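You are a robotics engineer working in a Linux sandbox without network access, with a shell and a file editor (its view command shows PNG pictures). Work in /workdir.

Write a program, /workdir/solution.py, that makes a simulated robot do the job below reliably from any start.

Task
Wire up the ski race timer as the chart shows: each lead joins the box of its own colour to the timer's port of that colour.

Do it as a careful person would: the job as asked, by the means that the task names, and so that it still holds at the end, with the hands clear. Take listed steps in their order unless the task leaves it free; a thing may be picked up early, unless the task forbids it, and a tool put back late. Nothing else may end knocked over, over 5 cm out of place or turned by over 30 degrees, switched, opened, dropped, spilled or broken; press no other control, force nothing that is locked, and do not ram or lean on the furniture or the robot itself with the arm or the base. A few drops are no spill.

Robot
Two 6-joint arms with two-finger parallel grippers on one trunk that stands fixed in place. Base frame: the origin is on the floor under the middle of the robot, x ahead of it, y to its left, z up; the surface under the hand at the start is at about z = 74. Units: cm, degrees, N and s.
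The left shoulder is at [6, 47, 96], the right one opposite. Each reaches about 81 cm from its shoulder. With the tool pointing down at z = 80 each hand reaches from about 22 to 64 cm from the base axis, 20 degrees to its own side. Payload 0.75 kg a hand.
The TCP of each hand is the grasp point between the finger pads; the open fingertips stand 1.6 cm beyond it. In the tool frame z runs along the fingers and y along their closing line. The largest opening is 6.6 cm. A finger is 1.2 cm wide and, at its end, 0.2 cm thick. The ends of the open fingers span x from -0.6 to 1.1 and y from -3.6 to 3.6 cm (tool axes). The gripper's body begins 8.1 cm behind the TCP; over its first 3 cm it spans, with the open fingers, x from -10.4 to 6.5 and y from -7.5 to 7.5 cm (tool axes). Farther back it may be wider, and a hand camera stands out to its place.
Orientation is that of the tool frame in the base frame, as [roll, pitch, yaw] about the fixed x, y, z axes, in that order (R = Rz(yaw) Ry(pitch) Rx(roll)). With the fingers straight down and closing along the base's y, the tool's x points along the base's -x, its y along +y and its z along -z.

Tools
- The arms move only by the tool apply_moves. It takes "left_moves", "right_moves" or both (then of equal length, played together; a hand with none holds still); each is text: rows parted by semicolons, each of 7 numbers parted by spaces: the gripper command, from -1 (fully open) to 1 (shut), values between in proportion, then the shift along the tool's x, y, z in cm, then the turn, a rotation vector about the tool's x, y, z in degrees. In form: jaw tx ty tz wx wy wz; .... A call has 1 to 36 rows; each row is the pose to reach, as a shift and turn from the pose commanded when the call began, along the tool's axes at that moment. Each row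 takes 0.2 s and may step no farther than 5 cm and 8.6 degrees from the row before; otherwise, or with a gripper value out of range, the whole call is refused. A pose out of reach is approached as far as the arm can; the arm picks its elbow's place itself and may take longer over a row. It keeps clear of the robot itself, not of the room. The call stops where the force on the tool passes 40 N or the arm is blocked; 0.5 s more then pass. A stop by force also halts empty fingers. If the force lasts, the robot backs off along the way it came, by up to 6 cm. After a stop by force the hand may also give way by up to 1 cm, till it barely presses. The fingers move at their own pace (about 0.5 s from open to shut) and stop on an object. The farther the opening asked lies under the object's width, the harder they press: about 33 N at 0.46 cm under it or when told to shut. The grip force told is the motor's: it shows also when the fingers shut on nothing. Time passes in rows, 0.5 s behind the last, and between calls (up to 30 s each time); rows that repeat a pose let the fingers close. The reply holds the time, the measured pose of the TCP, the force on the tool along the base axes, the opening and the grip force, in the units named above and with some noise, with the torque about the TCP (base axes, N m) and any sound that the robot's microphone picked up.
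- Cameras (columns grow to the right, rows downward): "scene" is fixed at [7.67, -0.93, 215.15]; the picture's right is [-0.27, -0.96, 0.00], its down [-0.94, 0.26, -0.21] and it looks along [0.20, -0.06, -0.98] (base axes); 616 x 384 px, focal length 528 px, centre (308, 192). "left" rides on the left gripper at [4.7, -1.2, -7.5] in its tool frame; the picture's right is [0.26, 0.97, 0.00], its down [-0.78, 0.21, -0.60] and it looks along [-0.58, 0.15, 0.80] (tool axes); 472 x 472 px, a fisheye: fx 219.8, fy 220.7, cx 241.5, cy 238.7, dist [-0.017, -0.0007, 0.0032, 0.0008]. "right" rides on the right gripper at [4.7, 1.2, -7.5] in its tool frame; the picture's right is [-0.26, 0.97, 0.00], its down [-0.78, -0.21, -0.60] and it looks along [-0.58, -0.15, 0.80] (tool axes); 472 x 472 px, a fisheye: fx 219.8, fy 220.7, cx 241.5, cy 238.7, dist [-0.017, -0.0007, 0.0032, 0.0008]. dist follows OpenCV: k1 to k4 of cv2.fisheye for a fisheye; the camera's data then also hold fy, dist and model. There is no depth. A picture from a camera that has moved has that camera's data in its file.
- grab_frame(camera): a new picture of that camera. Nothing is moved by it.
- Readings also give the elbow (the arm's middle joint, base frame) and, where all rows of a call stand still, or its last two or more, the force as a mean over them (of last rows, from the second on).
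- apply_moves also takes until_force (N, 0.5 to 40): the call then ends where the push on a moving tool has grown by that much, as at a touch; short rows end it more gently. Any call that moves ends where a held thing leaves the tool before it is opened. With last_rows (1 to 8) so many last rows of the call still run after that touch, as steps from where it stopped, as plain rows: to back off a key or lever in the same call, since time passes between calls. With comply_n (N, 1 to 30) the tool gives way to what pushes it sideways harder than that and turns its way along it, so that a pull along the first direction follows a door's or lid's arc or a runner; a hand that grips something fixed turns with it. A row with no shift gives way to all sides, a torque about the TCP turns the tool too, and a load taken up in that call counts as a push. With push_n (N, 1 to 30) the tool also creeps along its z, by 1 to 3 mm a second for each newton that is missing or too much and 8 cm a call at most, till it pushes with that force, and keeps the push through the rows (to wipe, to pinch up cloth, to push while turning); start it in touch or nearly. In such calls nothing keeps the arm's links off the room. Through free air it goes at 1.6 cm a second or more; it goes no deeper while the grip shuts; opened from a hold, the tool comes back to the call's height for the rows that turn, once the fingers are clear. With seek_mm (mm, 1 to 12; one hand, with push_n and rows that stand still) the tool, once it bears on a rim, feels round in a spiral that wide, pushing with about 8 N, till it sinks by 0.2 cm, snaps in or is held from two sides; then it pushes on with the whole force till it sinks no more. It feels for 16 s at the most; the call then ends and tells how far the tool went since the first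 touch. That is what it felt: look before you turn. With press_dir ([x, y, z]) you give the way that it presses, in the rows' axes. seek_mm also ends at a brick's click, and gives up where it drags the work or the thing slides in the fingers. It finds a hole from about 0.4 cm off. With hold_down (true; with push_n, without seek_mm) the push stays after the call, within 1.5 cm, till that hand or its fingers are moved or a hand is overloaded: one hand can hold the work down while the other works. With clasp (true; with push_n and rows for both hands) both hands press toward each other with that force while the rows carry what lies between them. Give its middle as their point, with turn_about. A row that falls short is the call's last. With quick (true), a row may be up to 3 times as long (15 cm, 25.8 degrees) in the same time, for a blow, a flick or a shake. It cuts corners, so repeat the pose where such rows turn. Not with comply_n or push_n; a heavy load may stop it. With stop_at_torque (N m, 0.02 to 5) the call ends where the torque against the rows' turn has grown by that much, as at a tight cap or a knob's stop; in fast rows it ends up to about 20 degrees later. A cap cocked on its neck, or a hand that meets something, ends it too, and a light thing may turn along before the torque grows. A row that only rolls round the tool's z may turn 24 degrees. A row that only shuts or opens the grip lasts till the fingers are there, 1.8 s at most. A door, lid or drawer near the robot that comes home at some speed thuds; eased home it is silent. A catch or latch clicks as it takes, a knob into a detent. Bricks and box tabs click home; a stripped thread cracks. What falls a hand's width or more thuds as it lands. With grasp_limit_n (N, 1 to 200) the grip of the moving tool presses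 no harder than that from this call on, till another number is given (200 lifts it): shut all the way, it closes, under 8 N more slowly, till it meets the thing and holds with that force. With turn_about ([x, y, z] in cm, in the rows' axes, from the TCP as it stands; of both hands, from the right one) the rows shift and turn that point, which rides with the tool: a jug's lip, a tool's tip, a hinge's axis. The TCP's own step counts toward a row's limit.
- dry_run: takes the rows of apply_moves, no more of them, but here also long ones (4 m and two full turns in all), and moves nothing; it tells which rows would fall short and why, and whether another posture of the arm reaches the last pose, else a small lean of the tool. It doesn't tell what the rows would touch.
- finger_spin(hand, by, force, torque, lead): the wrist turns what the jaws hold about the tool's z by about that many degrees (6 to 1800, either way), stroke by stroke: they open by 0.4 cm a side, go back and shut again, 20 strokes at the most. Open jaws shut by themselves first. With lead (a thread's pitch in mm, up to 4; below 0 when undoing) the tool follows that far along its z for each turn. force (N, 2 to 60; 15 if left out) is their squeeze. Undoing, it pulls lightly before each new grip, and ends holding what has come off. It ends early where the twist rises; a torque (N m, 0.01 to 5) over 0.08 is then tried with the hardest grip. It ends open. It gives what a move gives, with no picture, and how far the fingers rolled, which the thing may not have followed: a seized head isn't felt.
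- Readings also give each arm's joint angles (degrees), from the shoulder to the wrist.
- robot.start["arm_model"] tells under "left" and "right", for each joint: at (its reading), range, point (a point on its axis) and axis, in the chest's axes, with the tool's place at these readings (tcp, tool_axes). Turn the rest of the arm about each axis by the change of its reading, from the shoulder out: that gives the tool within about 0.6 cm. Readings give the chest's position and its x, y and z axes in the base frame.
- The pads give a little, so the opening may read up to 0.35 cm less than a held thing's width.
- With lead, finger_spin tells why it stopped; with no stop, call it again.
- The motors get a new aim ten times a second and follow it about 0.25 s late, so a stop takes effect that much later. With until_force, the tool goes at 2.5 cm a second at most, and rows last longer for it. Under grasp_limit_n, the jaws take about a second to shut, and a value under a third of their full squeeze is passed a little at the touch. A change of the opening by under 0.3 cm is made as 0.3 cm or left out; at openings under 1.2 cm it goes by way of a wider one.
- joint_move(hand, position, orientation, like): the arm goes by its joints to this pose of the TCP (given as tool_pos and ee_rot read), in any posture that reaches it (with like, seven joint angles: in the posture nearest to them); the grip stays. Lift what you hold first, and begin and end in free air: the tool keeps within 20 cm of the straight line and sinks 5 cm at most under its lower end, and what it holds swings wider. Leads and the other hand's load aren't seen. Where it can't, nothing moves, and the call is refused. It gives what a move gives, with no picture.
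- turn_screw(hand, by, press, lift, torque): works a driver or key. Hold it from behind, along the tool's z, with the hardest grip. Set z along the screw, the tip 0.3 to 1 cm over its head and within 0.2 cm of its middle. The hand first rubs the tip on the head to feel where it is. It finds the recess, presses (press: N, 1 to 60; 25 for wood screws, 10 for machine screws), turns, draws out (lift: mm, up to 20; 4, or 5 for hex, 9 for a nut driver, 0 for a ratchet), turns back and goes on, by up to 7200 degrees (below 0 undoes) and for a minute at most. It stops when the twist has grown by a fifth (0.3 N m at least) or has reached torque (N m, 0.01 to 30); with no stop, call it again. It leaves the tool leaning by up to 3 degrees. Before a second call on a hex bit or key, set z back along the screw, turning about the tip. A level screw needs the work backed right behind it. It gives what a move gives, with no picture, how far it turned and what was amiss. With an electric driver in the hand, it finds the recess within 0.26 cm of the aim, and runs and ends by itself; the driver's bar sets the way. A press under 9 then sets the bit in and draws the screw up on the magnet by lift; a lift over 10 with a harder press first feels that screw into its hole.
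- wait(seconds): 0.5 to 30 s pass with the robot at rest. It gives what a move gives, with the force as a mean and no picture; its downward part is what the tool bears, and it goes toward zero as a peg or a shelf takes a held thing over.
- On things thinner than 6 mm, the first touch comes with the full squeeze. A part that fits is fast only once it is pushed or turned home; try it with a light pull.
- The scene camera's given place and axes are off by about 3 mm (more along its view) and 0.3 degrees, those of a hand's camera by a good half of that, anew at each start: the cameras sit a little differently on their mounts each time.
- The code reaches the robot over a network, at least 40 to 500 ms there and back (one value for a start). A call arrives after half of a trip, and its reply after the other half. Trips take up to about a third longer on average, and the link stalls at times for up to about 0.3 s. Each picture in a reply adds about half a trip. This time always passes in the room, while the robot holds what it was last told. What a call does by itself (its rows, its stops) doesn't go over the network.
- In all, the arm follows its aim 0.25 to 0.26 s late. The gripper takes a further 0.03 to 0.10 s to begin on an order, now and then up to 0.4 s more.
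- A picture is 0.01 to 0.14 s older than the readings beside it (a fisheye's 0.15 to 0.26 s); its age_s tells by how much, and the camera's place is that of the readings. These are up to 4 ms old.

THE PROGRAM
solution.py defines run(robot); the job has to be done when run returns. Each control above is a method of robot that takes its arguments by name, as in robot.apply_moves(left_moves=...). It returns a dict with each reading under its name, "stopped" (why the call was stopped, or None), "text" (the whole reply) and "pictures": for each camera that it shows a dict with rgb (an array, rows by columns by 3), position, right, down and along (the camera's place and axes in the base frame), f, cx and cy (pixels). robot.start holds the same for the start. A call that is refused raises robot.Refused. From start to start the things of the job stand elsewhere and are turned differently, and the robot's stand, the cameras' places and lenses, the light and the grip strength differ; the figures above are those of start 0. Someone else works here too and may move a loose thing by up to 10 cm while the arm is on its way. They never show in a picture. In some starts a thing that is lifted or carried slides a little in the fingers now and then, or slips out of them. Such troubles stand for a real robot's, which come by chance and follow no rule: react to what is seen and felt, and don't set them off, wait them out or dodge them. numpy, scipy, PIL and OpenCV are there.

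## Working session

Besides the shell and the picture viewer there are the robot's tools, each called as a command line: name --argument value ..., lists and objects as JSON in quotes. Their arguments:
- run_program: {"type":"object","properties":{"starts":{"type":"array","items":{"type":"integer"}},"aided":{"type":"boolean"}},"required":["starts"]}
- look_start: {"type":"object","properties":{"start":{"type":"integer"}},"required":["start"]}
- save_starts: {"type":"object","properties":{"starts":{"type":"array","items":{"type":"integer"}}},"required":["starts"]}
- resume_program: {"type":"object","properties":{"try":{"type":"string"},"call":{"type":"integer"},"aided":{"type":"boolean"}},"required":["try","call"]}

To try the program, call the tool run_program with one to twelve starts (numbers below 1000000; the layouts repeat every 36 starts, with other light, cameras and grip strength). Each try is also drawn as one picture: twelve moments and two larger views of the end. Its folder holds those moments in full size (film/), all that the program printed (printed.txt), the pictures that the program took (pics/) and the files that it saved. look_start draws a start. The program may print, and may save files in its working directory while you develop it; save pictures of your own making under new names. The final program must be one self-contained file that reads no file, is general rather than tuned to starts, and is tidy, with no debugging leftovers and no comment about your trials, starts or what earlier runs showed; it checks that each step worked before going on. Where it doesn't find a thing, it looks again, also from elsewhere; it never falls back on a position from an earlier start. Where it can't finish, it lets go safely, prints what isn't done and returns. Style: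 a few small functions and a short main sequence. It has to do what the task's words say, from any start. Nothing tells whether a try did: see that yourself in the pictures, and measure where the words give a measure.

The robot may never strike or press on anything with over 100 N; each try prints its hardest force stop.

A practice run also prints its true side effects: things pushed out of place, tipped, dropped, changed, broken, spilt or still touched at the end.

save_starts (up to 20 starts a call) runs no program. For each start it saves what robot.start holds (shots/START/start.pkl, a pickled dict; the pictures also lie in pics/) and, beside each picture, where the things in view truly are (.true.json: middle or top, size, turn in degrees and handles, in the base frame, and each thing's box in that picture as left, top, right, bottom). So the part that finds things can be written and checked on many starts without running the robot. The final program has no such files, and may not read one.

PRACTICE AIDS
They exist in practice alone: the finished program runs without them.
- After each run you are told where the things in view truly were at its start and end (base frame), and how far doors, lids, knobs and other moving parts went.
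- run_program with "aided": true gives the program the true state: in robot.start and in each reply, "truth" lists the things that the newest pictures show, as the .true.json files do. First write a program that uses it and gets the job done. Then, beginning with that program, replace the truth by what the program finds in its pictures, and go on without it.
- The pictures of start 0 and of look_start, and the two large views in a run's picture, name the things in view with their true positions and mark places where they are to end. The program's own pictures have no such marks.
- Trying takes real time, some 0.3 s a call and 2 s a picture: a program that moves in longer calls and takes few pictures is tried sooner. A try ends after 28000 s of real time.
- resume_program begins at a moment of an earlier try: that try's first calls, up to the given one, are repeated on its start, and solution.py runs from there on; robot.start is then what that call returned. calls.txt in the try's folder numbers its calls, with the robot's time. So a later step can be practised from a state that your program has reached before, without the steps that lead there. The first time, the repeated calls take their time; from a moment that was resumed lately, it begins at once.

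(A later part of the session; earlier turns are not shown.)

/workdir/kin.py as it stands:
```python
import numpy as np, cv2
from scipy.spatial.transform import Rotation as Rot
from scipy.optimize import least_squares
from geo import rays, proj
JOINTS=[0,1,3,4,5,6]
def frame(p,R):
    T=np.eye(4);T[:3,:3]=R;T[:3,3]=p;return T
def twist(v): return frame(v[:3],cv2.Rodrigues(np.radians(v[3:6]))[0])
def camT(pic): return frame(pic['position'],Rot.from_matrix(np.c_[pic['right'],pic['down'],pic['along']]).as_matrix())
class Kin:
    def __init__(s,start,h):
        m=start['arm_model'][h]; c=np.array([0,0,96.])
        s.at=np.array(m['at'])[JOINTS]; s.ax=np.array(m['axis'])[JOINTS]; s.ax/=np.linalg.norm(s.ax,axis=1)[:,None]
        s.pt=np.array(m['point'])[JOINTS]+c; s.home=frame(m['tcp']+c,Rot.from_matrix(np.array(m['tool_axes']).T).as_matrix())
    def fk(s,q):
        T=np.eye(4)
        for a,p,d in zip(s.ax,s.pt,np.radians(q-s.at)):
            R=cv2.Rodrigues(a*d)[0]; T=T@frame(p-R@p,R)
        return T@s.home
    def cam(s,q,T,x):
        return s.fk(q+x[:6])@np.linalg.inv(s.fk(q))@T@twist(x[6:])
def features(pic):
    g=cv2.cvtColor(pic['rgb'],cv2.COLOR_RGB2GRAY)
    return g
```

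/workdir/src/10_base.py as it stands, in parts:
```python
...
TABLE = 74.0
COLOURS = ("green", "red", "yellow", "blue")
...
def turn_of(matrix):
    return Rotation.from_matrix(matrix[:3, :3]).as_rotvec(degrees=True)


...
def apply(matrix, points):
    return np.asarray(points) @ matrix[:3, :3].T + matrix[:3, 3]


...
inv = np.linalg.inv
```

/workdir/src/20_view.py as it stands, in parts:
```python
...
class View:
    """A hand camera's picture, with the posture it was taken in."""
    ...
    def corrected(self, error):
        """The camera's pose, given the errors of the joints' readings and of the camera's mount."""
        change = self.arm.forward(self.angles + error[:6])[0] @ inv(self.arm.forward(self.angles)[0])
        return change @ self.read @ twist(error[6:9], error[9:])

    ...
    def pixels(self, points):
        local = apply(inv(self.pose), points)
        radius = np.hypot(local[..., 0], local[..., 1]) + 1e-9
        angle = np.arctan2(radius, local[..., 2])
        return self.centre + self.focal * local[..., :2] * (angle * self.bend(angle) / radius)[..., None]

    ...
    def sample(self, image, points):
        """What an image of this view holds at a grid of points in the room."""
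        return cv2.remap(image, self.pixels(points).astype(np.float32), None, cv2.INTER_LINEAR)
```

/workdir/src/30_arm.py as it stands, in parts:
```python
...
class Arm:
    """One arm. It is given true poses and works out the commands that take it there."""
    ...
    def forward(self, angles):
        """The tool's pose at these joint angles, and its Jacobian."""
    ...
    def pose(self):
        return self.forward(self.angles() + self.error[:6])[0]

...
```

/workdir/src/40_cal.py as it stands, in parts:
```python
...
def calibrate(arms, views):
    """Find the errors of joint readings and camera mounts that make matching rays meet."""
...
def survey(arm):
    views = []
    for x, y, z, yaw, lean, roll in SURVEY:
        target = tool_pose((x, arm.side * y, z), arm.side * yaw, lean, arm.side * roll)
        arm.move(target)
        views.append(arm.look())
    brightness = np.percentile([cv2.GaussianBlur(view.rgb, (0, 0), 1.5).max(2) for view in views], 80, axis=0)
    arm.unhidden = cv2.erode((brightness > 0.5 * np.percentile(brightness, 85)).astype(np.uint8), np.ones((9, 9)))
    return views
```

View /workdir/v/a.png

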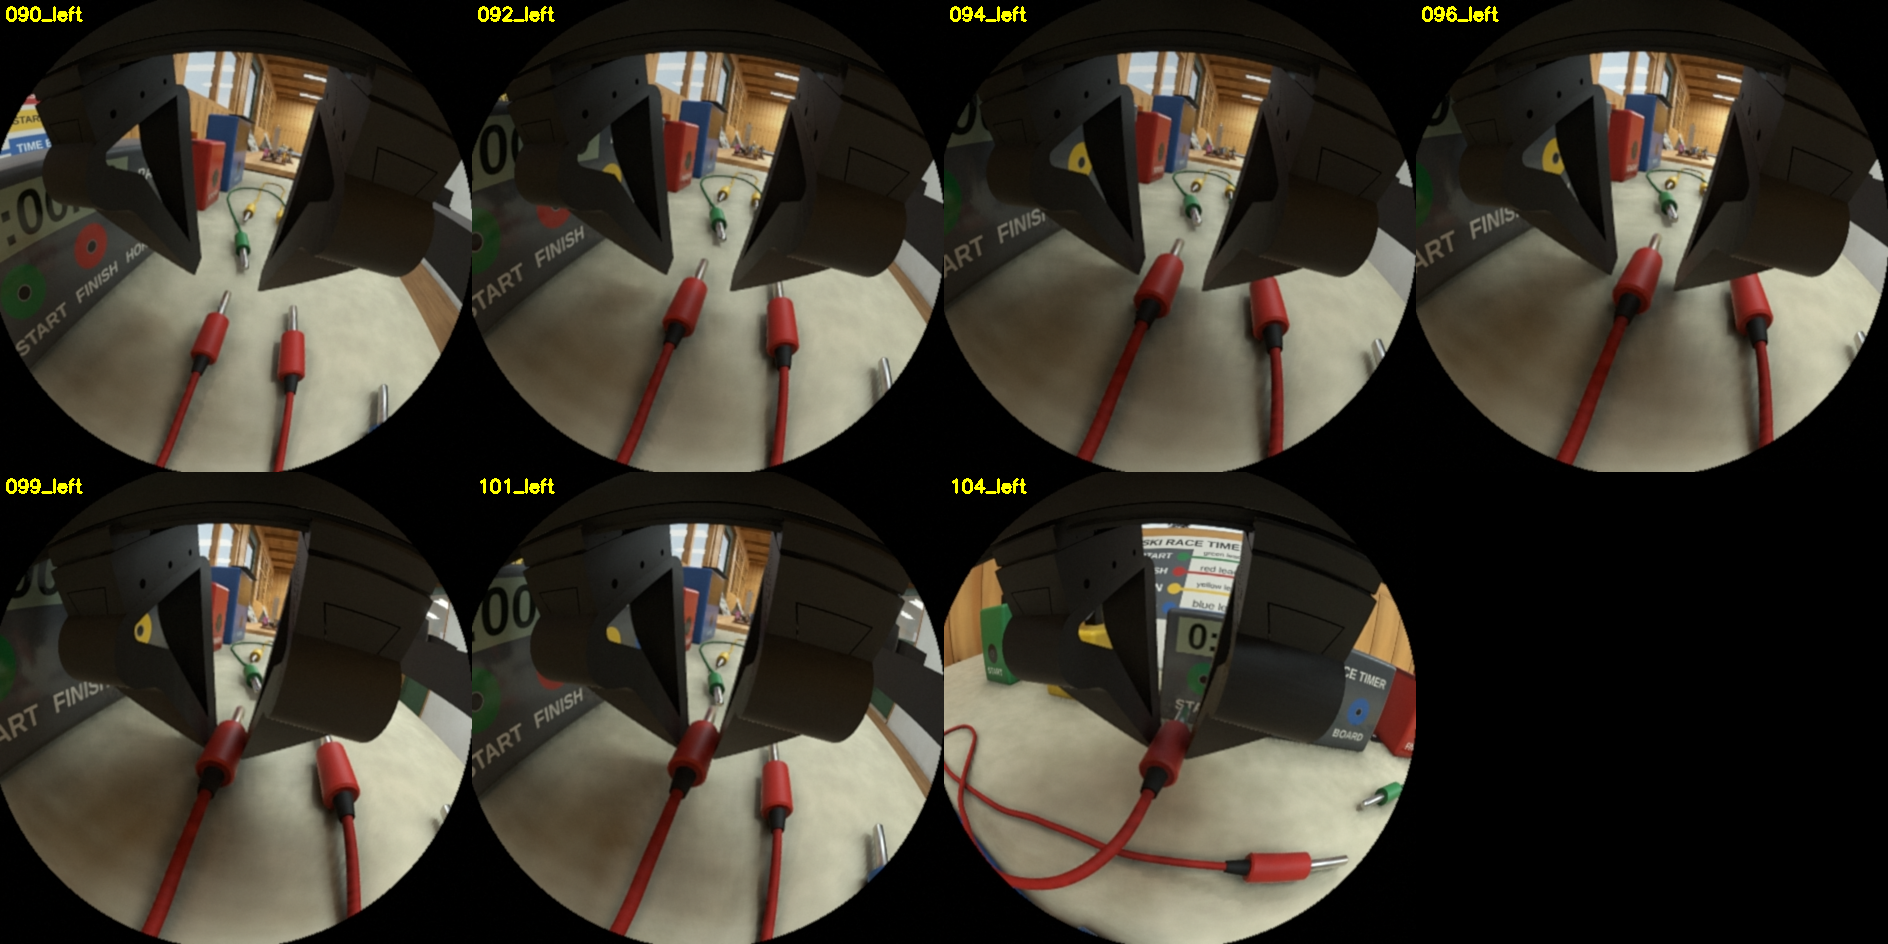

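```bash
cd /workdir && cat > off.py <<'E'
"""offline helper: load a run's log and rebuild arms and views"""
import pickle,sys,glob,time
exec(''.join(open(f).read() for f in sorted(glob.glob('/workdir/src/[1-8]*.py'))),globals())
np.set_printoptions(precision=2, suppress=True, linewidth=200)
def dbg(*a): print(*a)
class Fake:
    def __init__(s,st): s.start=st
def load(run,ncal=20,cal=True):
    st,lg=pickle.load(open(f'/workdir/runs/{run}/log.pkl','rb'))
    rob=Fake(st);arms=[Arm(rob,'left'),Arm(rob,'right')];views=[]
    for n,(nm,kw,r) in enumerate(lg):
        if not isinstance(r,dict): continue
        if nm=='grab_frame':
            if kw['camera']=='scene': continue
            a=arms[kw['camera']=='right'];v=View(a,r['pictures'][a.hand]);v.n=n+1;v.reply=a.reply;views.append(v)
        else:
            for a in arms: a.reply=r
    for a in arms: a.unhidden=unhidden([v for v in views[:ncal] if v.arm is a])
    if cal:
        import os
        f=f'/workdir/runs/{run}/err.pkl'
        if os.path.exists(f):
            for a,e in zip(arms,pickle.load(open(f,'rb'))): a.error=e
        else:
            print(calibrate(arms,views[:ncal])); pickle.dump([a.error for a in arms],open(f,'wb'))
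        for v in views: v.pose=v.corrected(v.arm.error)
    return arms,views,lg
def tile(ims,cols,out='/workdir/v/a.png',sc=1):
    ims=[cv2.resize(i,None,fx=sc,fy=sc,interpolation=cv2.INTER_CUBIC) if sc!=1 else i for i in ims]
    ims=[np.dstack([i]*3) if i.ndim==2 else i for i in ims]
    H=max(i.shape[0] for i in ims);W=max(i.shape[1] for i in ims)
    ims=[np.pad(i,((0,H-i.shape[0]+2),(0,W-i.shape[1]+2),(0,0))) for i in ims]
    while len(ims)%cols: ims.append(ims[0]*0)
    cv2.imwrite(out,np.clip(np.vstack([np.hstack(ims[i:i+cols]) for i in range(0,len(ims),cols)]),0,255).astype(np.uint8)[...,::-1])
E
python3 - <<'E'
s=open('/workdir/src/40_cal.py').read()
a=s.index("    brightness = np.percentile")
s=s[:a]+'''    arm.unhidden = unhidden(views)
    return views


def unhidden(views):
    """The part of a camera's picture that the dark, open gripper does not cover."""
    brightness = np.percentile([cv2.GaussianBlur(view.rgb, (0, 0), 1.5).max(2) for view in views], 80, axis=0)
    return cv2.erode((brightness > 0.5 * np.percentile(brightness, 85)).astype(np.uint8), np.ones((9, 9)))
'''
open('/workdir/src/40_cal.py','w').write(s)
E
python3 - <<'E'
import sys; sys.path.insert(0,'/workdir')
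from off import *
arms,views,lg=load('008_start2')
tile([v.rgb[::-1,::-1] for v in views[:20]],5,sc=.8)
z,y=np.meshgrid(np.arange(82,74,-.05),np.arange(45,-45,-.05),indexing='ij')
P=np.stack([50.2-0.0096*y,y,z],-1)
tile([v.sample(v.rgb*(0.4+0.6*v.arm.unhidden[...,None]),P) for v in views[:10]],1,'v/b.png')
E
```

```text
0.6250653423941454
```

View /workdir/v/a.png

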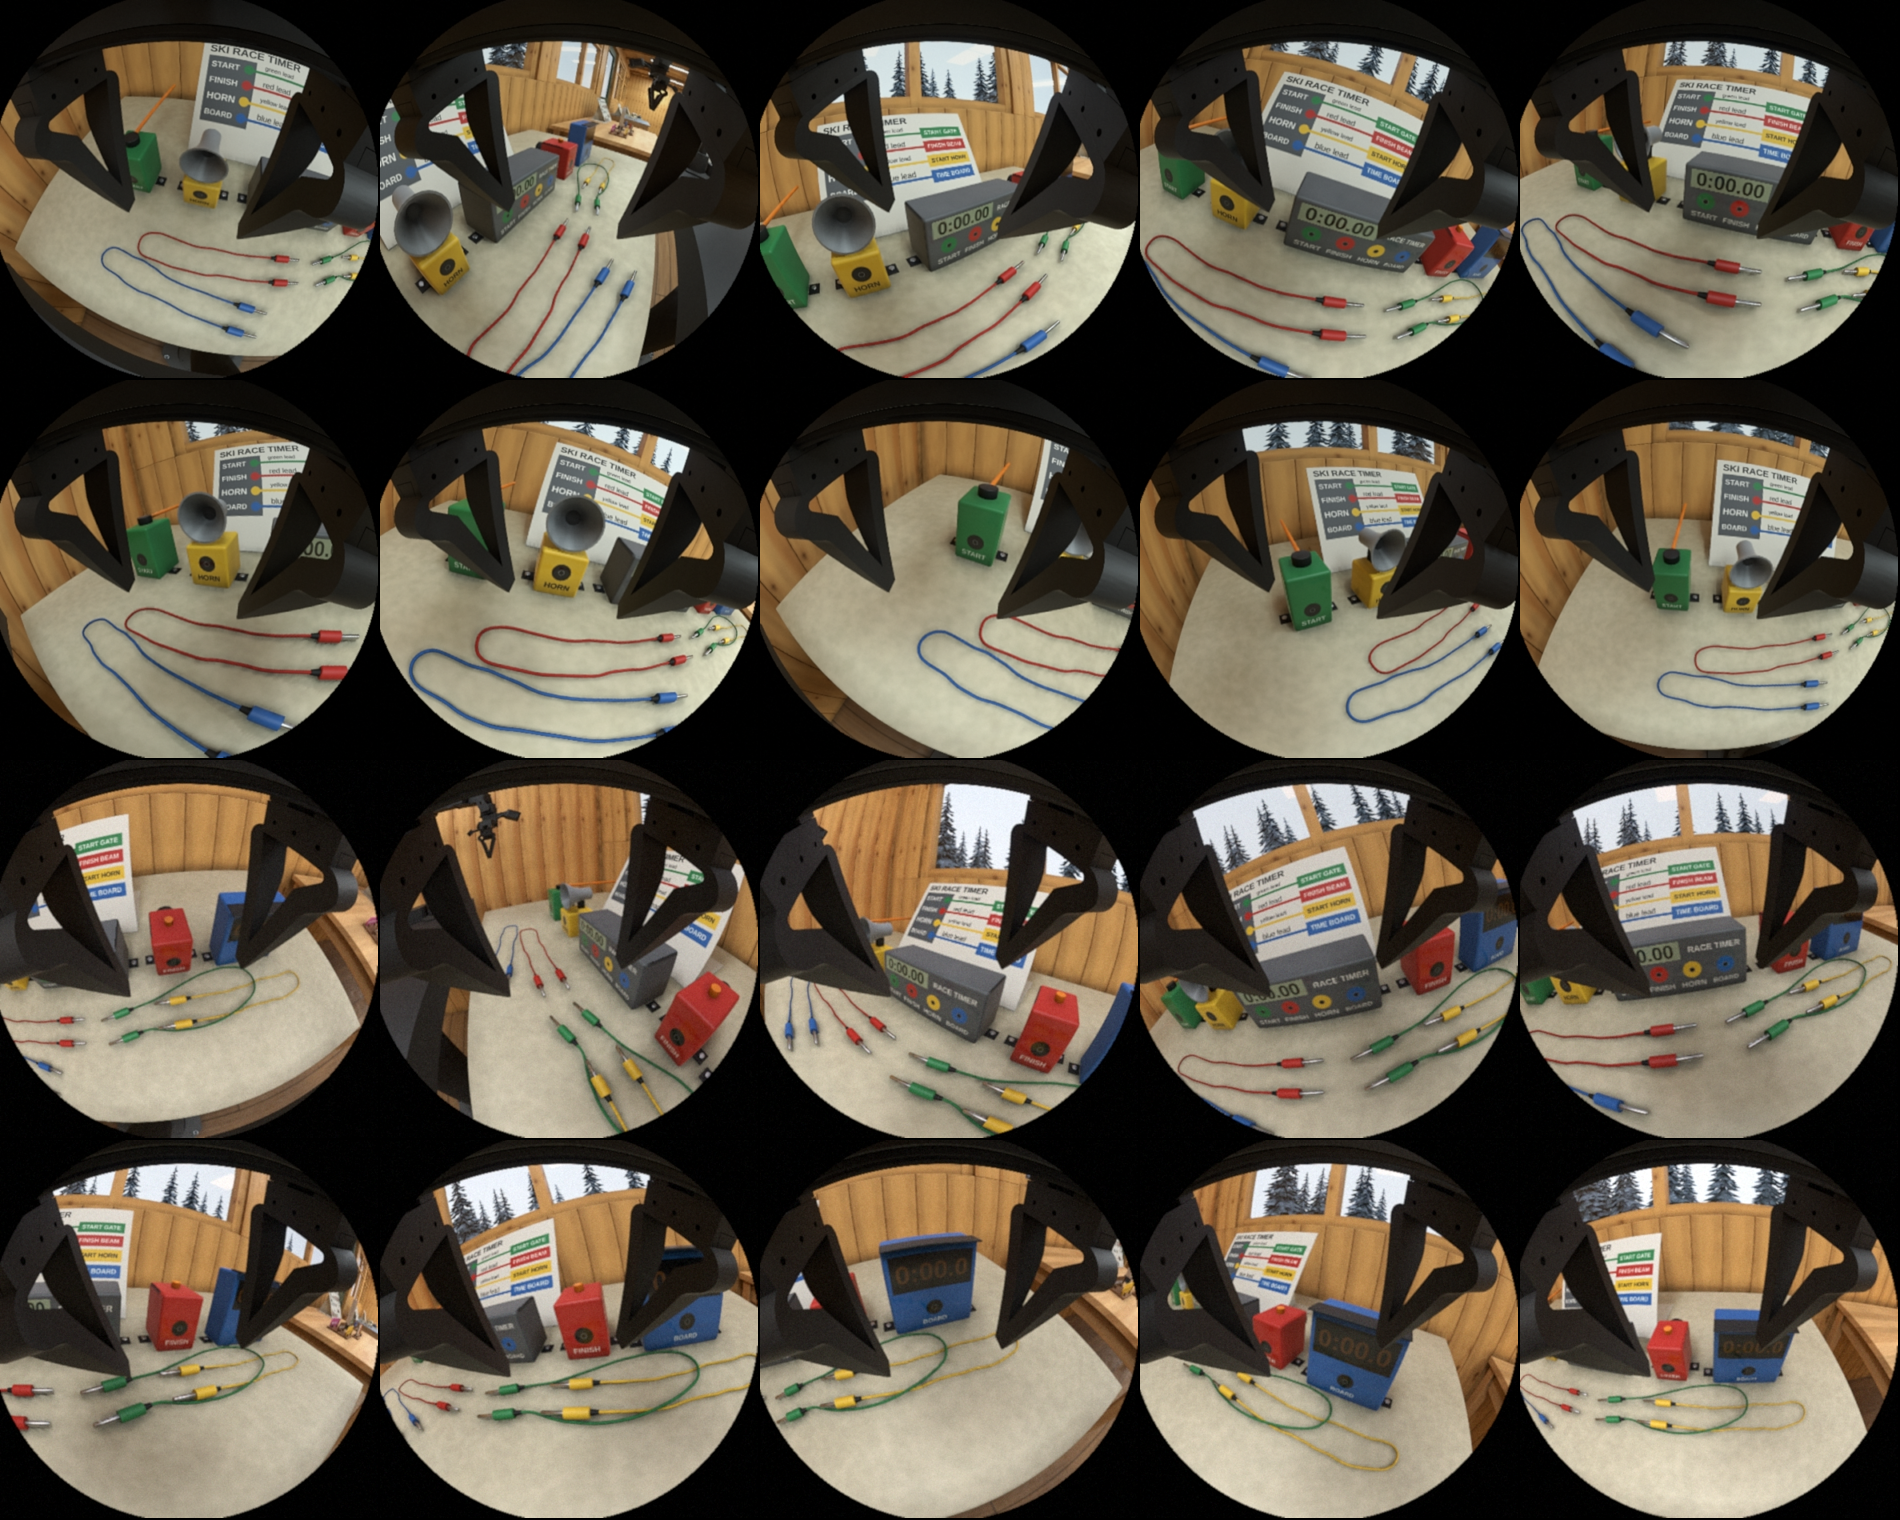

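View /workdir/v/b.png

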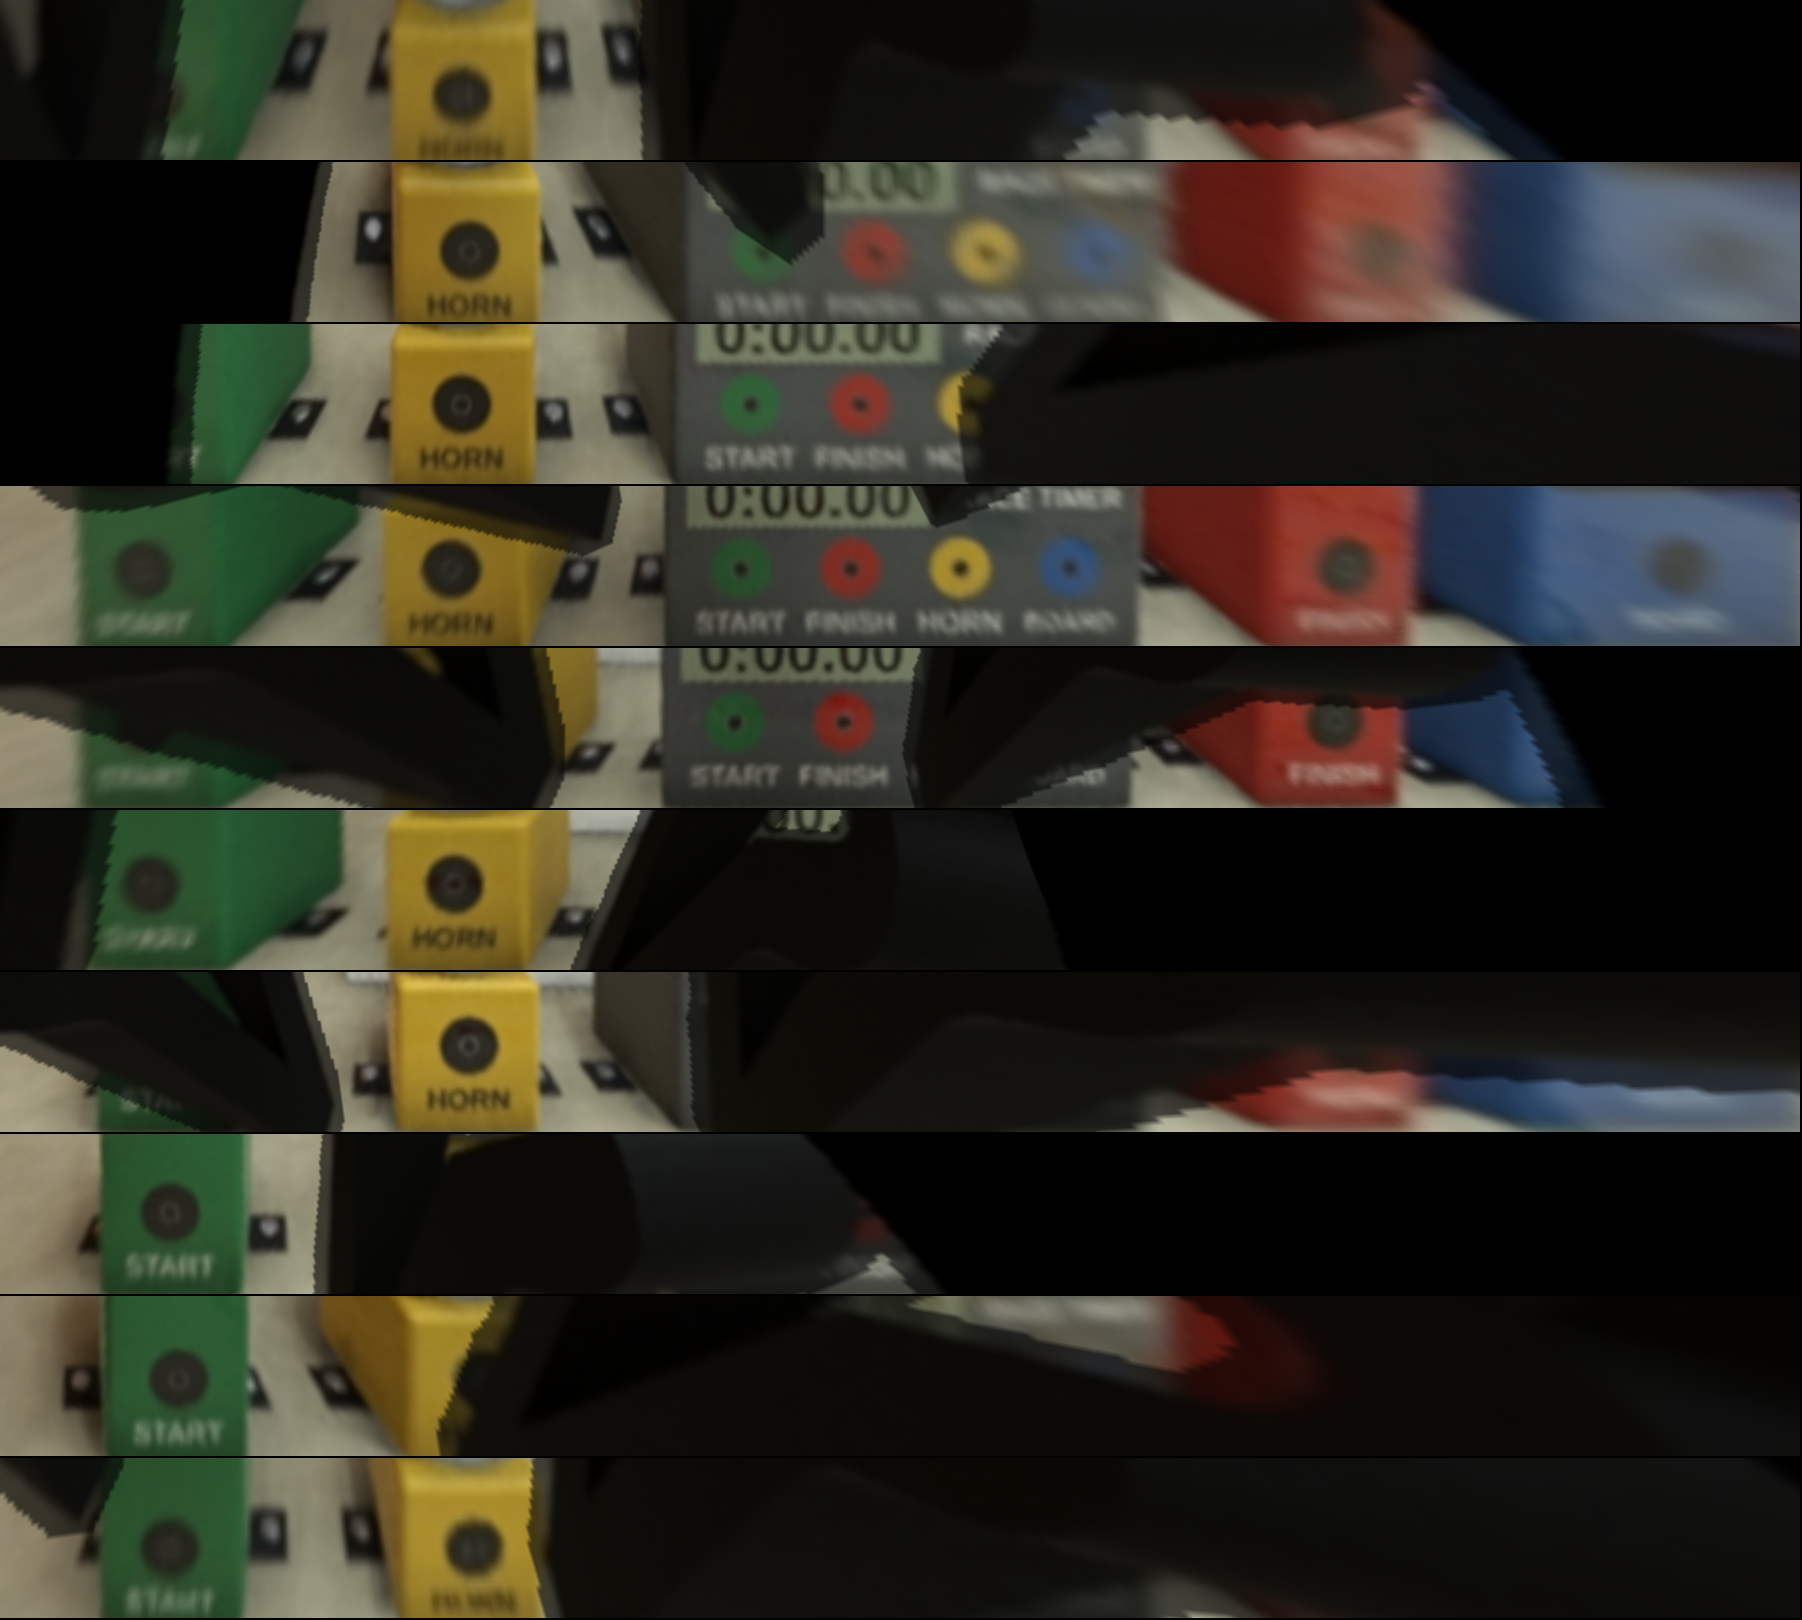

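```bash
cd /workdir && cat > t1.py <<'E'
from off import *
def grid(a,b):
    return np.stack(np.meshgrid(a,b,indexing='ij'),-1)
def white(views):
    P=np.concatenate([grid(np.arange(24,42,.5),np.arange(-35,35,.5)),np.full((36,140,1),TABLE)],-1)
    c=np.concatenate([v.sample(v.rgb,P)[v.sample(v.arm.unhidden,P)>0] for v in views])
    return np.median(c,0)
def tints(v):
    r,g,b=np.moveaxis((v.rgb/v.arm.white).astype(np.float32),2,0)
    top=np.maximum(np.maximum(r,g),b)+0.15
    return np.clip(np.dstack([g-np.maximum(r,b),r-np.maximum(1.3*g,b),np.minimum(r,g)-b,b-np.maximum(r,g)])/top[...,None],0,1)
if __name__=='__main__':
    arms,views,lg=load(sys.argv[1]);views=views[:20]
    for a in arms: a.white=white([v for v in views if v.arm is a]); print(a.white)
    for v in views: v.tints=tints(v)
    tile([views[k].rgb[::-1,::-1] for k in (3,14)]+[views[k].tints[::-1,::-1,c]*400 for c in range(4) for k in (3,14)],4)
    t=time.time()
    ys,zs,xs=np.arange(-56,56,.25),np.arange(75,82,.25),np.arange(40,62,.5)
    rad=np.hypot(*np.moveaxis(grid(np.arange(-2.25,2.3,.25),np.arange(-2.25,2.3,.25)),2,0))
    disc=((rad>.4)&(rad<1.3))*1.;ring=((rad>1.6)&(rad<2.2))*1.
    K=(disc/disc.sum()-ring/ring.sum()).astype(np.float32)
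    R=[]
    for x in xs:
        P=np.insert(grid(ys,zs),0,x,axis=2);S=0;W=1e-3
        for v in views:
            d=P-v.pose[:3,3]
            w=v.sample(v.arm.unhidden,P)*np.maximum(d[...,0],0)/np.linalg.norm(d,axis=2)**2
            S=S+v.sample(v.tints,P)*w[...,None];W=W+w
        R.append(cv2.filter2D((S/W[...,None]).astype(np.float32),-1,K))
    R=np.array(R)[:,:,7:-7]
    print(time.time()-t)
    for c in range(4):
        for sg in (1,-1):
            i,j,k=np.unravel_index(np.argmax(sg*R[...,c]),R.shape[:3])
            r=sg*R[...,c].copy();best=r.max();r[:,max(j-12,0):j+12]=0
            print(COLOURS[c],sg,xs[i],ys[j],zs[k+7],best,r.max())
E
python3 t1.py 008_start2
```

```text
[175. 173. 150.]
[186. 175. 152.]
1.4121901988983154
green 1 49.0 8.0 79.0 0.2110776 0.10461717
green -1 49.0 36.25 78.75 0.1720301 0.06291509
red 1 49.0 3.0 79.0 0.36389628 0.18779655
red -1 49.5 -20.75 79.0 0.35267165 0.091653936
yellow 1 49.0 -2.25 79.0 0.35315317 0.15467353
yellow -1 49.0 21.75 79.0 0.26737845 0.08686496
blue 1 49.5 -7.5 78.75 0.23680042 0.09051513
blue -1 50.0 -36.75 78.75 0.24002963 0.07794535
```

View /workdir/v/a.png

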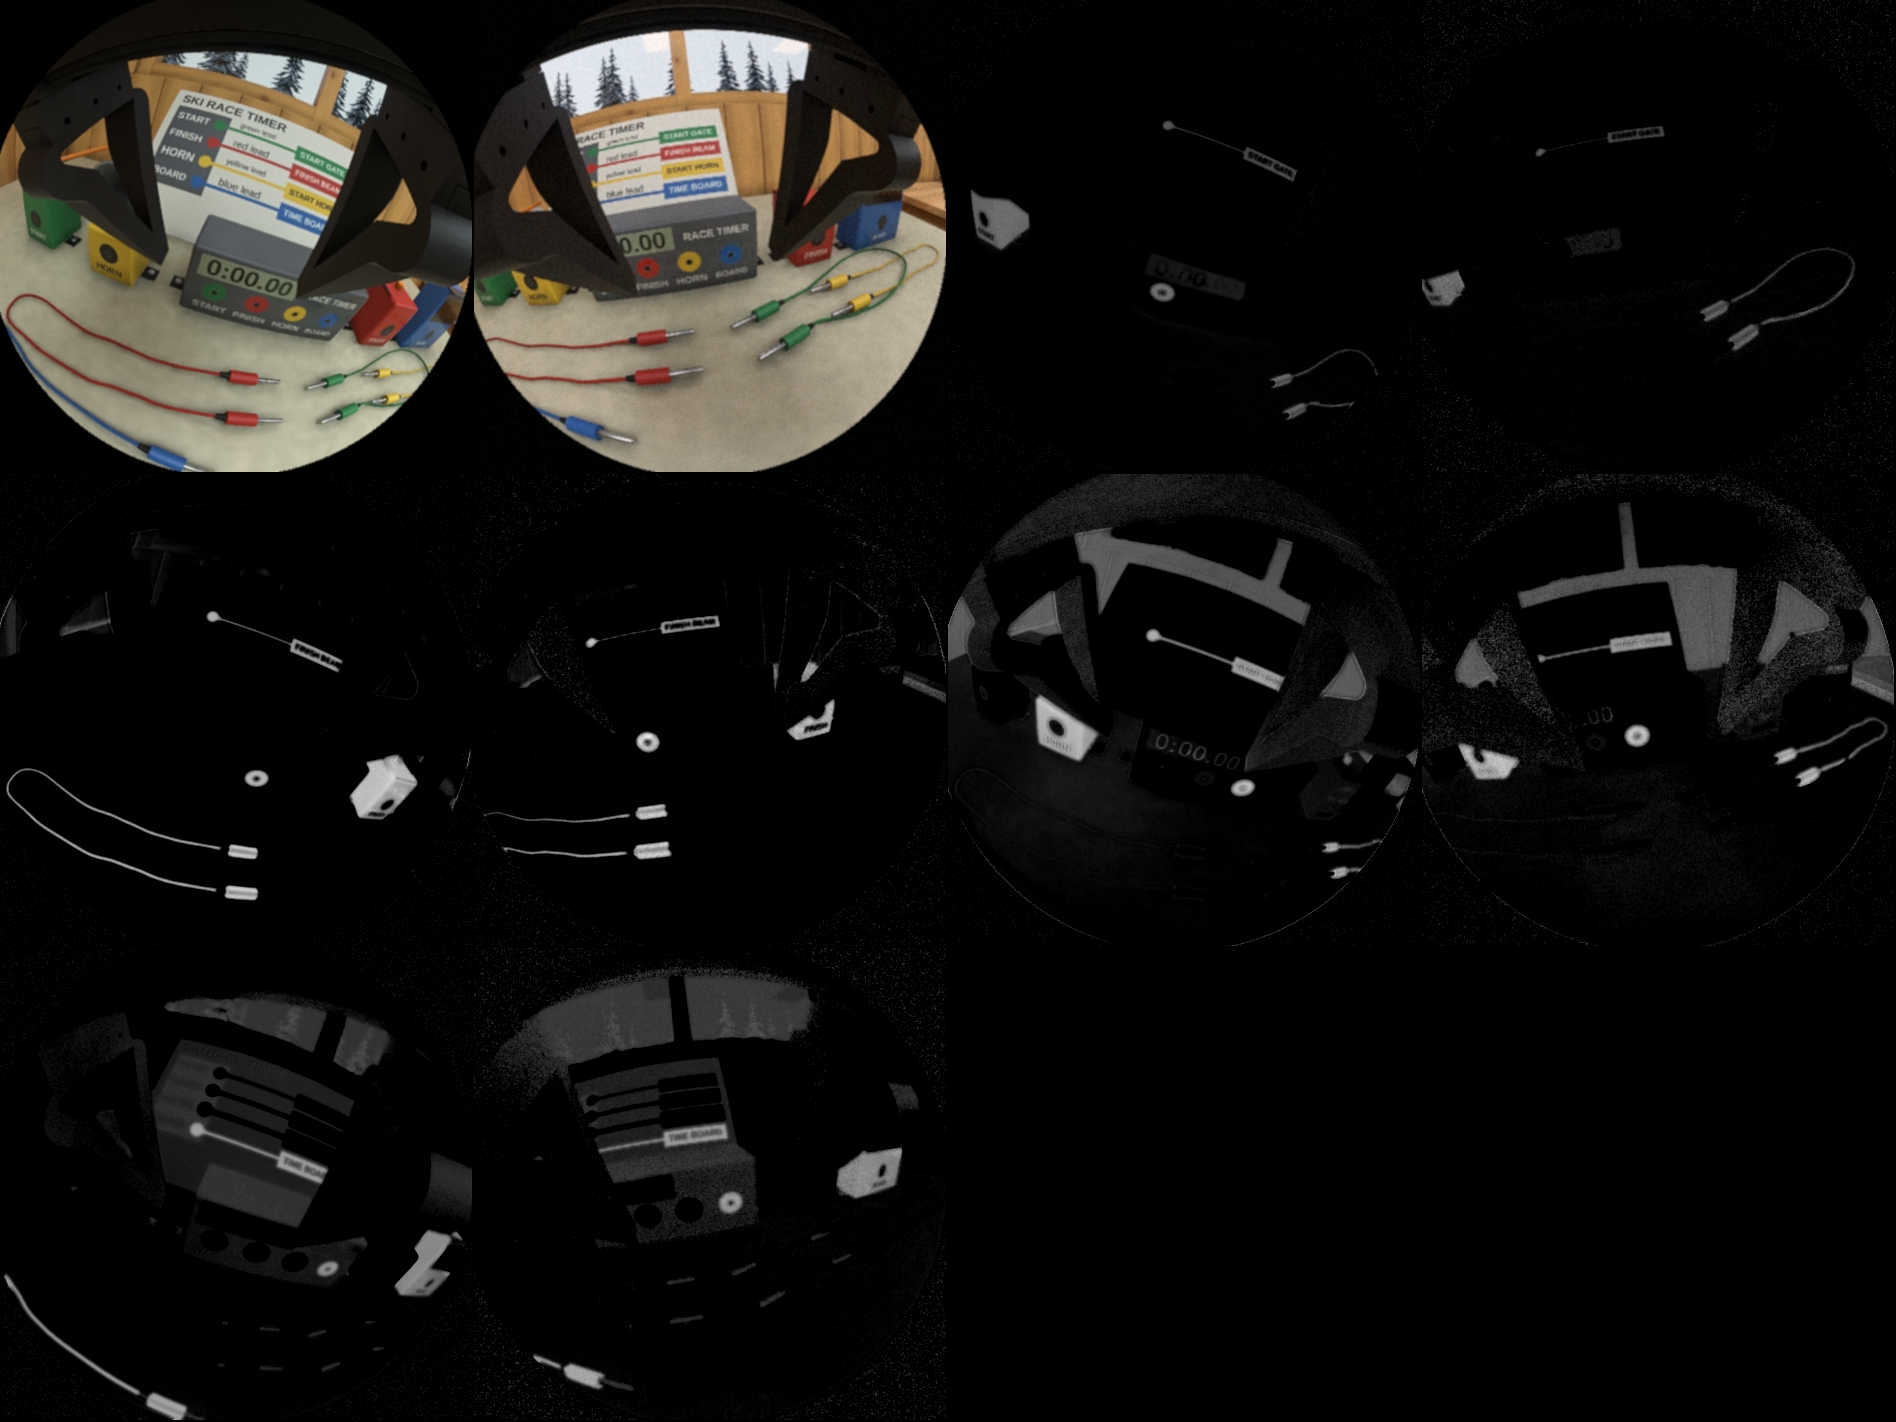

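```bash
cd /workdir && cat > t2.py <<'E'
from t1 import *
import json
arms,views,lg=load(sys.argv[1]);allv=views;views=views[:20]
for a in arms: a.white=white([v for v in views if v.arm is a])
for v in allv: v.tints=tints(v)
def at(v,img,P):
    px=v.pixels(P); return map_coordinates(img,np.moveaxis(px[...,::-1],-1,0),order=1)
ang=np.linspace(0,2*np.pi,32,endpoint=False);C=np.c_[0*ang,np.cos(ang),np.sin(ang)]
def refine(c,sg,p,views):
    p=np.array(p)
    vs=[v for v in views if at(v,v.arm.unhidden,p+1.9*C).min()>0 and (p-v.pose[:3,3])[0]/np.linalg.norm(p-v.pose[:3,3])**2>0.015]
    f=lambda p,vs=vs:-sg*np.mean([at(v,v.tints[...,c],p+1.25*C)-at(v,v.tints[...,c],p+1.6*C) for v in vs])
    r=minimize(f,p,method='Nelder-Mead',options=dict(initial_simplex=p+np.r_[np.zeros((1,3)),np.eye(3)*.3],xatol=.005,fatol=1e-4))
    res=[minimize(lambda d:f(r.x+np.r_[0,d],[v]),[0,0],method='Nelder-Mead',options=dict(initial_simplex=[[0,0],[.1,0],[0,.1]],xatol=.005)).x for v in vs]
    return r.x,-r.fun,len(vs),np.std(res,0)
for c,sg,p in [(0,1,(49,8,79)),(1,1,(49,3,79)),(2,1,(49,-2.25,79)),(3,1,(49.5,-7.5,78.75)),(0,-1,(49,36.25,78.75)),(2,-1,(49,21.75,79)),(1,-1,(49.5,-20.75,79)),(3,-1,(50,-36.75,78.75))]:
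    print(COLOURS[c],sg,*refine(c,sg,p,views))
def outline(T,eye,r,h):
    e=apply(inv(T),eye);n=np.array([0,-e[2],e[1]]);n/=np.linalg.norm(n);m=np.cross([1,0,0],n)*np.sign(np.cross([1,0,0],n)@e)
    s=np.linspace(-1,1,9)[:,None];X=np.array([1,0,0.]);a=np.radians([-65,-50,-35,35,50,65])[:,None]
    pts=[X*h*s*.8+n*r,X*h*s*.8-n*r]+[X*h*g+r*(np.sin(a)*n-np.cos(a)*m*np.sign(g*e[0]-h)) for g in (1,-1)]
    return apply(T,np.concatenate(pts))
def score(T,c,vs,R=.75,H=1.5):
    return np.mean([at(v,v.tints[...,c],outline(T,v.pose[:3,3],R-.1,H-.1))-at(v,v.tints[...,c],outline(T,v.pose[:3,3],R+.1,H+.1)) for v in vs])
tr=json.load(open(glob.glob('shots/2/pics/*scene.true.json')[0]))['things']
for t in tr:
    if 'plug' not in t['name']: continue
    c=COLOURS.index(t['name'].split()[0]);yaw=(t['yaw']+90+90)%180-90;yaw=yaw if (yaw>0)==(c in(0,2)) else yaw+180
    T0=pose(t['centre'],yaw);T=T0@pose((-.7,0,0))
    vs=[v for v in views if at(v,v.arm.unhidden,apply(T,[[-3,0,0],[3,0,0],[0,1.5,0],[0,-1.5,0]])).min()>0 and np.linalg.norm(v.pose[:3,3]-T[:3,3])<32]
    f=lambda x:-score(T@pose(x[:3],x[3]*20,x[4]*20),c,vs,.75+x[5],1.5+x[6])
    r=minimize(f,np.zeros(7),method='Nelder-Mead',options=dict(initial_simplex=np.r_[np.zeros((1,7)),np.eye(7)*.15],xatol=.005,fatol=1e-4))
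    F=T@pose(r.x[:3],r.x[3]*20,r.x[4]*20)
    print(t['name'],len(vs),F[:3,3]-T[:3,3],r.x[:3],r.x[3:5]*20,r.x[5:]+[.75,1.5],-r.fun)
E
python3 t2.py 008_start2
```

```text
green 1 [49.09  8.09 78.9 ] 0.17332229018211365 4 [0.02 0.02]
red 1 [49.15  2.88 78.91] 0.30569547414779663 5 [0.02 0.03]
yellow 1 [49.1  -2.3  78.98] 0.250760555267334 4 [0.07 0.03]
blue 1 [49.23 -7.49 78.96] 0.16271238029003143 3 [0.02 0.02]
green -1 [49.19 36.39 78.73] 0.09757016599178314 4 [0.04 0.12]
yellow -1 [49.6  21.82 78.46] 0.13003337383270264 6 [0.06 0.1 ]
red -1 [ 49.63 -20.68  78.73] 0.21790571510791779 7 [0.08 0.04]
blue -1 [ 50.08 -36.75  78.57] 0.14556463062763214 3 [0.2  0.04]
green jack plug 9 [ 0.39 -0.08  0.42] [-0.18 -0.36  0.42] [1.16 0.32] [0.7  1.41] 0.146321639418602
green jack plug 8 [ 0.03 -0.24  0.21] [-0.24  0.04  0.21] [-0.46 -3.31] [0.23 1.52] 0.10892602801322937
red jack plug 7 [0.15 0.39 0.49] [-0.39  0.17  0.49] [ 2.9  -5.09] [0.65 1.37] 0.33820855617523193
red jack plug 8 [0.15 0.43 0.5 ] [-0.43  0.16  0.5 ] [ 1.63 -0.94] [0.65 1.37] 0.3538312017917633
yellow jack plug 7 [ 0.01 -0.16  0.31] [-0.16 -0.01  0.31] [2.63 1.46] [0.35 1.51] 0.1875581294298172
yellow jack plug 6 [-0.   -0.14  0.33] [-0.14  0.    0.33] [3.77 1.66] [0.3  1.58] 0.1642518788576126
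blue jack plug 1 [ 0.03 -0.03  0.06] [0.02 0.04 0.06] [1.01 8.62] [0.71 1.25] 0.19093957543373108
blue jack plug 3 [0.12 0.3  0.59] [-0.32  0.06  0.59] [ 2.67 -6.23] [0.7  1.39] 0.21412436664104462
```

```bash
cd /workdir && cat caltest.py | head -60; python3 - <<'E'
from off import *
print(pickle.load(open('runs/005_start2/cal.pkl','rb')).reshape(2,12))
arms,views,lg=load('008_start2')
print(arms[0].error,arms[1].error)
for v in views[:20]: print(v.n,v.data['age_s'],v.angles, (inv(v.arm.forward(v.angles)[0])@v.read)[:3,3],turn_of(inv(v.arm.forward(v.angles)[0])@v.read), lg[v.n-1][2]['time_s']-v.reply['time_s'] if 'time_s' in lg[v.n-1][2] else None)
print({k:x for k,x in views[0].data.items() if k!='rgb'});print({k:x for k,x in views[10].data.items() if k!='rgb'})
E
```

```text
import sys,pickle,time
from kin import *
np.set_printoptions(precision=2,suppress=True,linewidth=160)
run=sys.argv[1]
start,LOG=pickle.load(open(run+'/log.pkl','rb'))
LOG=[l for l in LOG if l[0]!='scene']
K={h:Kin(start,h) for h in ('left','right')}
V=[(l[0],np.array(l[1][l[0]+'_joint angles'])[JOINTS],camT(l[2]['pictures'][l[0]]),l[2]['pictures'][l[0]]) for l in LOG]
sift=cv2.SIFT_create(1200,contrastThreshold=0.015)
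def calibrate(V):
    F=[]
    for h,q,T,p in V:
        st=np.array([cv2.GaussianBlur(v[3]['rgb'],(0,0),1.5).max(2) for v in V if v[0]==h])
        m=cv2.erode((np.percentile(st,80,axis=0)>95).astype(np.uint8),np.ones((9,9)))
        k,d=sift.detectAndCompute(cv2.cvtColor(p['rgb'],cv2.COLOR_RGB2GRAY),m)
        F.append((rays(p,np.array([a.pt for a in k])-0.25),np.sqrt(d/d.sum(1,keepdims=True))))
    I,J,A,B=[],[],[],[]
    for i in range(len(V)):
        for j in range(i):
            s=F[i][1]@F[j][1].T; a=s.argmax(1); top=np.partition(s,-2,1)[:,-2:]
            ok=(s.argmax(0)[a]==np.arange(len(a)))&(1-top[:,1]<0.55*(1-top[:,0]))
            if ok.sum()<15: continue
            k=np.nonzero(ok)[0][:150]
            I+=[i]*len(k);J+=[j]*len(k);A+=list(F[i][0][k]);B+=list(F[j][0][a[k]])
    I,J,A,B=map(np.array,(I,J,A,B))
    def errs(x):
        C=np.array([K[h].cam(q,T,x[:12] if h=='left' else x[12:]) for h,q,T,p in V])
        a=np.einsum('nij,nj->ni',C[I,:3,:3],A);b=np.einsum('nij,nj->ni',C[J,:3,:3],B);t=C[I,:3,3]-C[J,:3,3]
        ta,tb=np.cross(t,a),np.cross(t,b)
        return 220*(ta*b).sum(1)/np.sqrt((ta**2+tb**2).sum(1)+1e-6)
    sig=np.tile([1.2,.6,.6,2,2,2,.2,.2,.2,.2,.2,.2],2)
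    x=np.zeros(24)
    for c in (15,10,6,4,2,1,1,.6,.6,.6,.6):
        e=errs(x);w=1/np.sqrt(1+(e/c)**2)/max(c,1)
        Jm=np.array([(errs(x+1e-4*d)-e)/1e-4 for d in np.eye(24)]).T*w[:,None]
        x-=np.linalg.solve(Jm.T@Jm+np.diag(sig**-2.),Jm.T@(e*w)+x/sig**2)
    return x,len(e),np.mean(abs(e)<1)
if __name__=='__main__':
    t=time.time();full=[v for i,v in enumerate(V) if i%40<35];x0,n,f=calibrate(full);print('full',x0,n,f,time.time()-t)
    pickle.dump(x0,open(run+'/cal.pkl','wb'))
    rng=np.random.default_rng(0)
    for N in (6,6,10,10,10,14,14):
        idx=np.r_[rng.choice(22,N*2//3,False),22+rng.choice(12,N-N*2//3,False)]
        t=time.time();x,n,f=calibrate([V[i] for i in np.r_[idx,40+idx]])
        D=np.array([K[h].cam(q,T,x[:12] if h=='left' else x[12:])@np.linalg.inv(K[h].cam(q,T,x0[:12] if h=='left' else x0[12:]))@frame(T[:3,3],np.eye(3))-frame(T[:3,3],np.eye(3)) for h,q,T,p in V])
        dp=D[:,:3,3];dr=np.degrees(D[:,[2,0,1],[1,2,0]])
        print(N,n,round(f,2),round(time.time()-t,1),'mean',dp.mean(0),dr.mean(0),'std',dp.std(0),dr.std(0))
[[-0.97 -0.42  0.02  0.91  1.37  0.6   0.02  0.15 -0.17 -0.07  0.06  0.02]
 [ 1.44 -0.21 -0.32 -2.7  -1.13 -2.06  0.12 -0.09  0.18 -0.02  0.07 -0.06]]
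[-0.88 -0.44 -0.05  0.89  1.42  0.69  0.01  0.08 -0.13 -0.03  0.09  0.05] [ 1.47 -0.16 -0.34 -2.71 -1.16 -2.08  0.13 -0.07  0.21 -0.01 -0.01 -0.04]
4 0.191 [42.03  9.75 91.76 -0.15 79.23 42.11] [ 4.61 -1.38 -7.61] [-31.09 -24.05  72.48] None
6 0.203 [ 35.9    5.61 111.7   23.56  47.62 -57.91] [ 4.57 -1.21 -7.54] [-31.12 -23.97  72.48] None
8 0.21 [ 52.82   7.   117.98 -35.15  25.41  32.27] [ 4.56 -1.29 -7.53] [-31.15 -24.05  72.48] None
10 0.185 [ 55.9   16.85 102.11 -24.09  35.12  65.24] [ 4.63 -1.37 -7.51] [-31.2  -24.    72.41] None
12 0.191 [ 67.14  29.65  89.11 -34.06  54.6   85.39] [ 4.59 -1.35 -7.56] [-31.1  -24.06  72.48] None
14 0.208 [ 63.48  28.1   94.1  -29.1   71.53  86.89] [ 4.65 -1.36 -7.6 ] [-31.2  -24.03  72.42] None
16 0.183 [ 39.37   0.49 135.78  -6.07  14.35  27.42] [ 4.57 -1.35 -7.52] [-31.15 -24.13  72.37] None
18 0.19 [ 31.68  -4.08 130.64  -8.66  48.44  46.61] [ 4.64 -1.4  -7.61] [-31.16 -23.98  72.47] None
20 0.199 [ 18.1  -16.95 137.23  -3.43  34.77 -16.6 ] [ 4.58 -1.28 -7.55] [-31.09 -24.05  72.48] None
22 0.205 [ 33.71 -13.42 118.14  -5.4   61.94  20.49] [ 4.6  -1.39 -7.57] [-31.11 -24.02  72.43] None
25 0.161 [42.13  9.56 92.44 -0.36 78.8  42.26] [ 4.62  1.24 -7.58] [-25.7  -33.35 100.81] None
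27 0.172 [ 36.12   5.65 111.84  23.27  47.6  -57.46] [ 4.69  1.17 -7.58] [-25.59 -33.41 100.84] None
29 0.179 [ 53.02   6.76 117.93 -34.92  25.39  32.24] [ 4.73  1.22 -7.49] [-25.48 -33.3  100.75] None
31 0.154 [ 55.85  16.87 102.2  -23.94  35.16  65.34] [ 4.64  1.24 -7.54] [-25.69 -33.42 100.83] None
33 0.17 [ 67.03  29.9   88.38 -33.53  55.22  84.86] [ 4.64  1.26 -7.53] [-25.72 -33.43 100.8 ] None
35 0.177 [ 63.39  28.2   94.   -28.99  71.44  86.85] [ 4.63  1.23 -7.53] [-25.69 -33.39 100.83] None
37 0.185 [ 39.48   0.39 135.79  -6.21  14.69  27.53] [ 4.67  1.22 -7.55] [-25.72 -33.41 100.85] None
39 0.169 [ 31.87  -4.66 130.87  -8.8   48.79  46.66] [ 4.62  1.24 -7.56] [-25.69 -33.37 100.85] None
41 0.155 [ 17.74 -17.23 137.49  -2.91  34.57 -17.5 ] [ 4.67  1.18 -7.57] [-25.69 -33.41 100.78] None
43 0.185 [ 33.86 -13.31 118.12  -5.56  61.79  21.02] [ 4.68  1.25 -7.57] [-25.65 -33.43 100.85] None
{'position': array([ 31.27,  18.73, 106.24]), 'right': array([-0.26,  0.97,  0.01]), 'down': array([0.78, 0.2 , 0.59]), 'along': array([ 0.57,  0.16, -0.81]), 'f': 219.8, 'cx': 241.5, 'cy': 238.7, 'fy': 220.7, 'dist': array([-0.02, -0.  ,  0.  ,  0.  ]), 'model': 'fisheye', 'age_s': 0.191}
{'position': array([ 31.12, -18.95, 105.99]), 'right': array([ 0.26,  0.97, -0.01]), 'down': array([ 0.78, -0.2 ,  0.6 ]), 'along': array([ 0.57, -0.16, -0.8 ]), 'f': 219.8, 'cx': 241.5, 'cy': 238.7, 'fy': 220.7, 'dist': array([-0.02, -0.  ,  0.  ,  0.  ]), 'model': 'fisheye', 'age_s': 0.161}
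```

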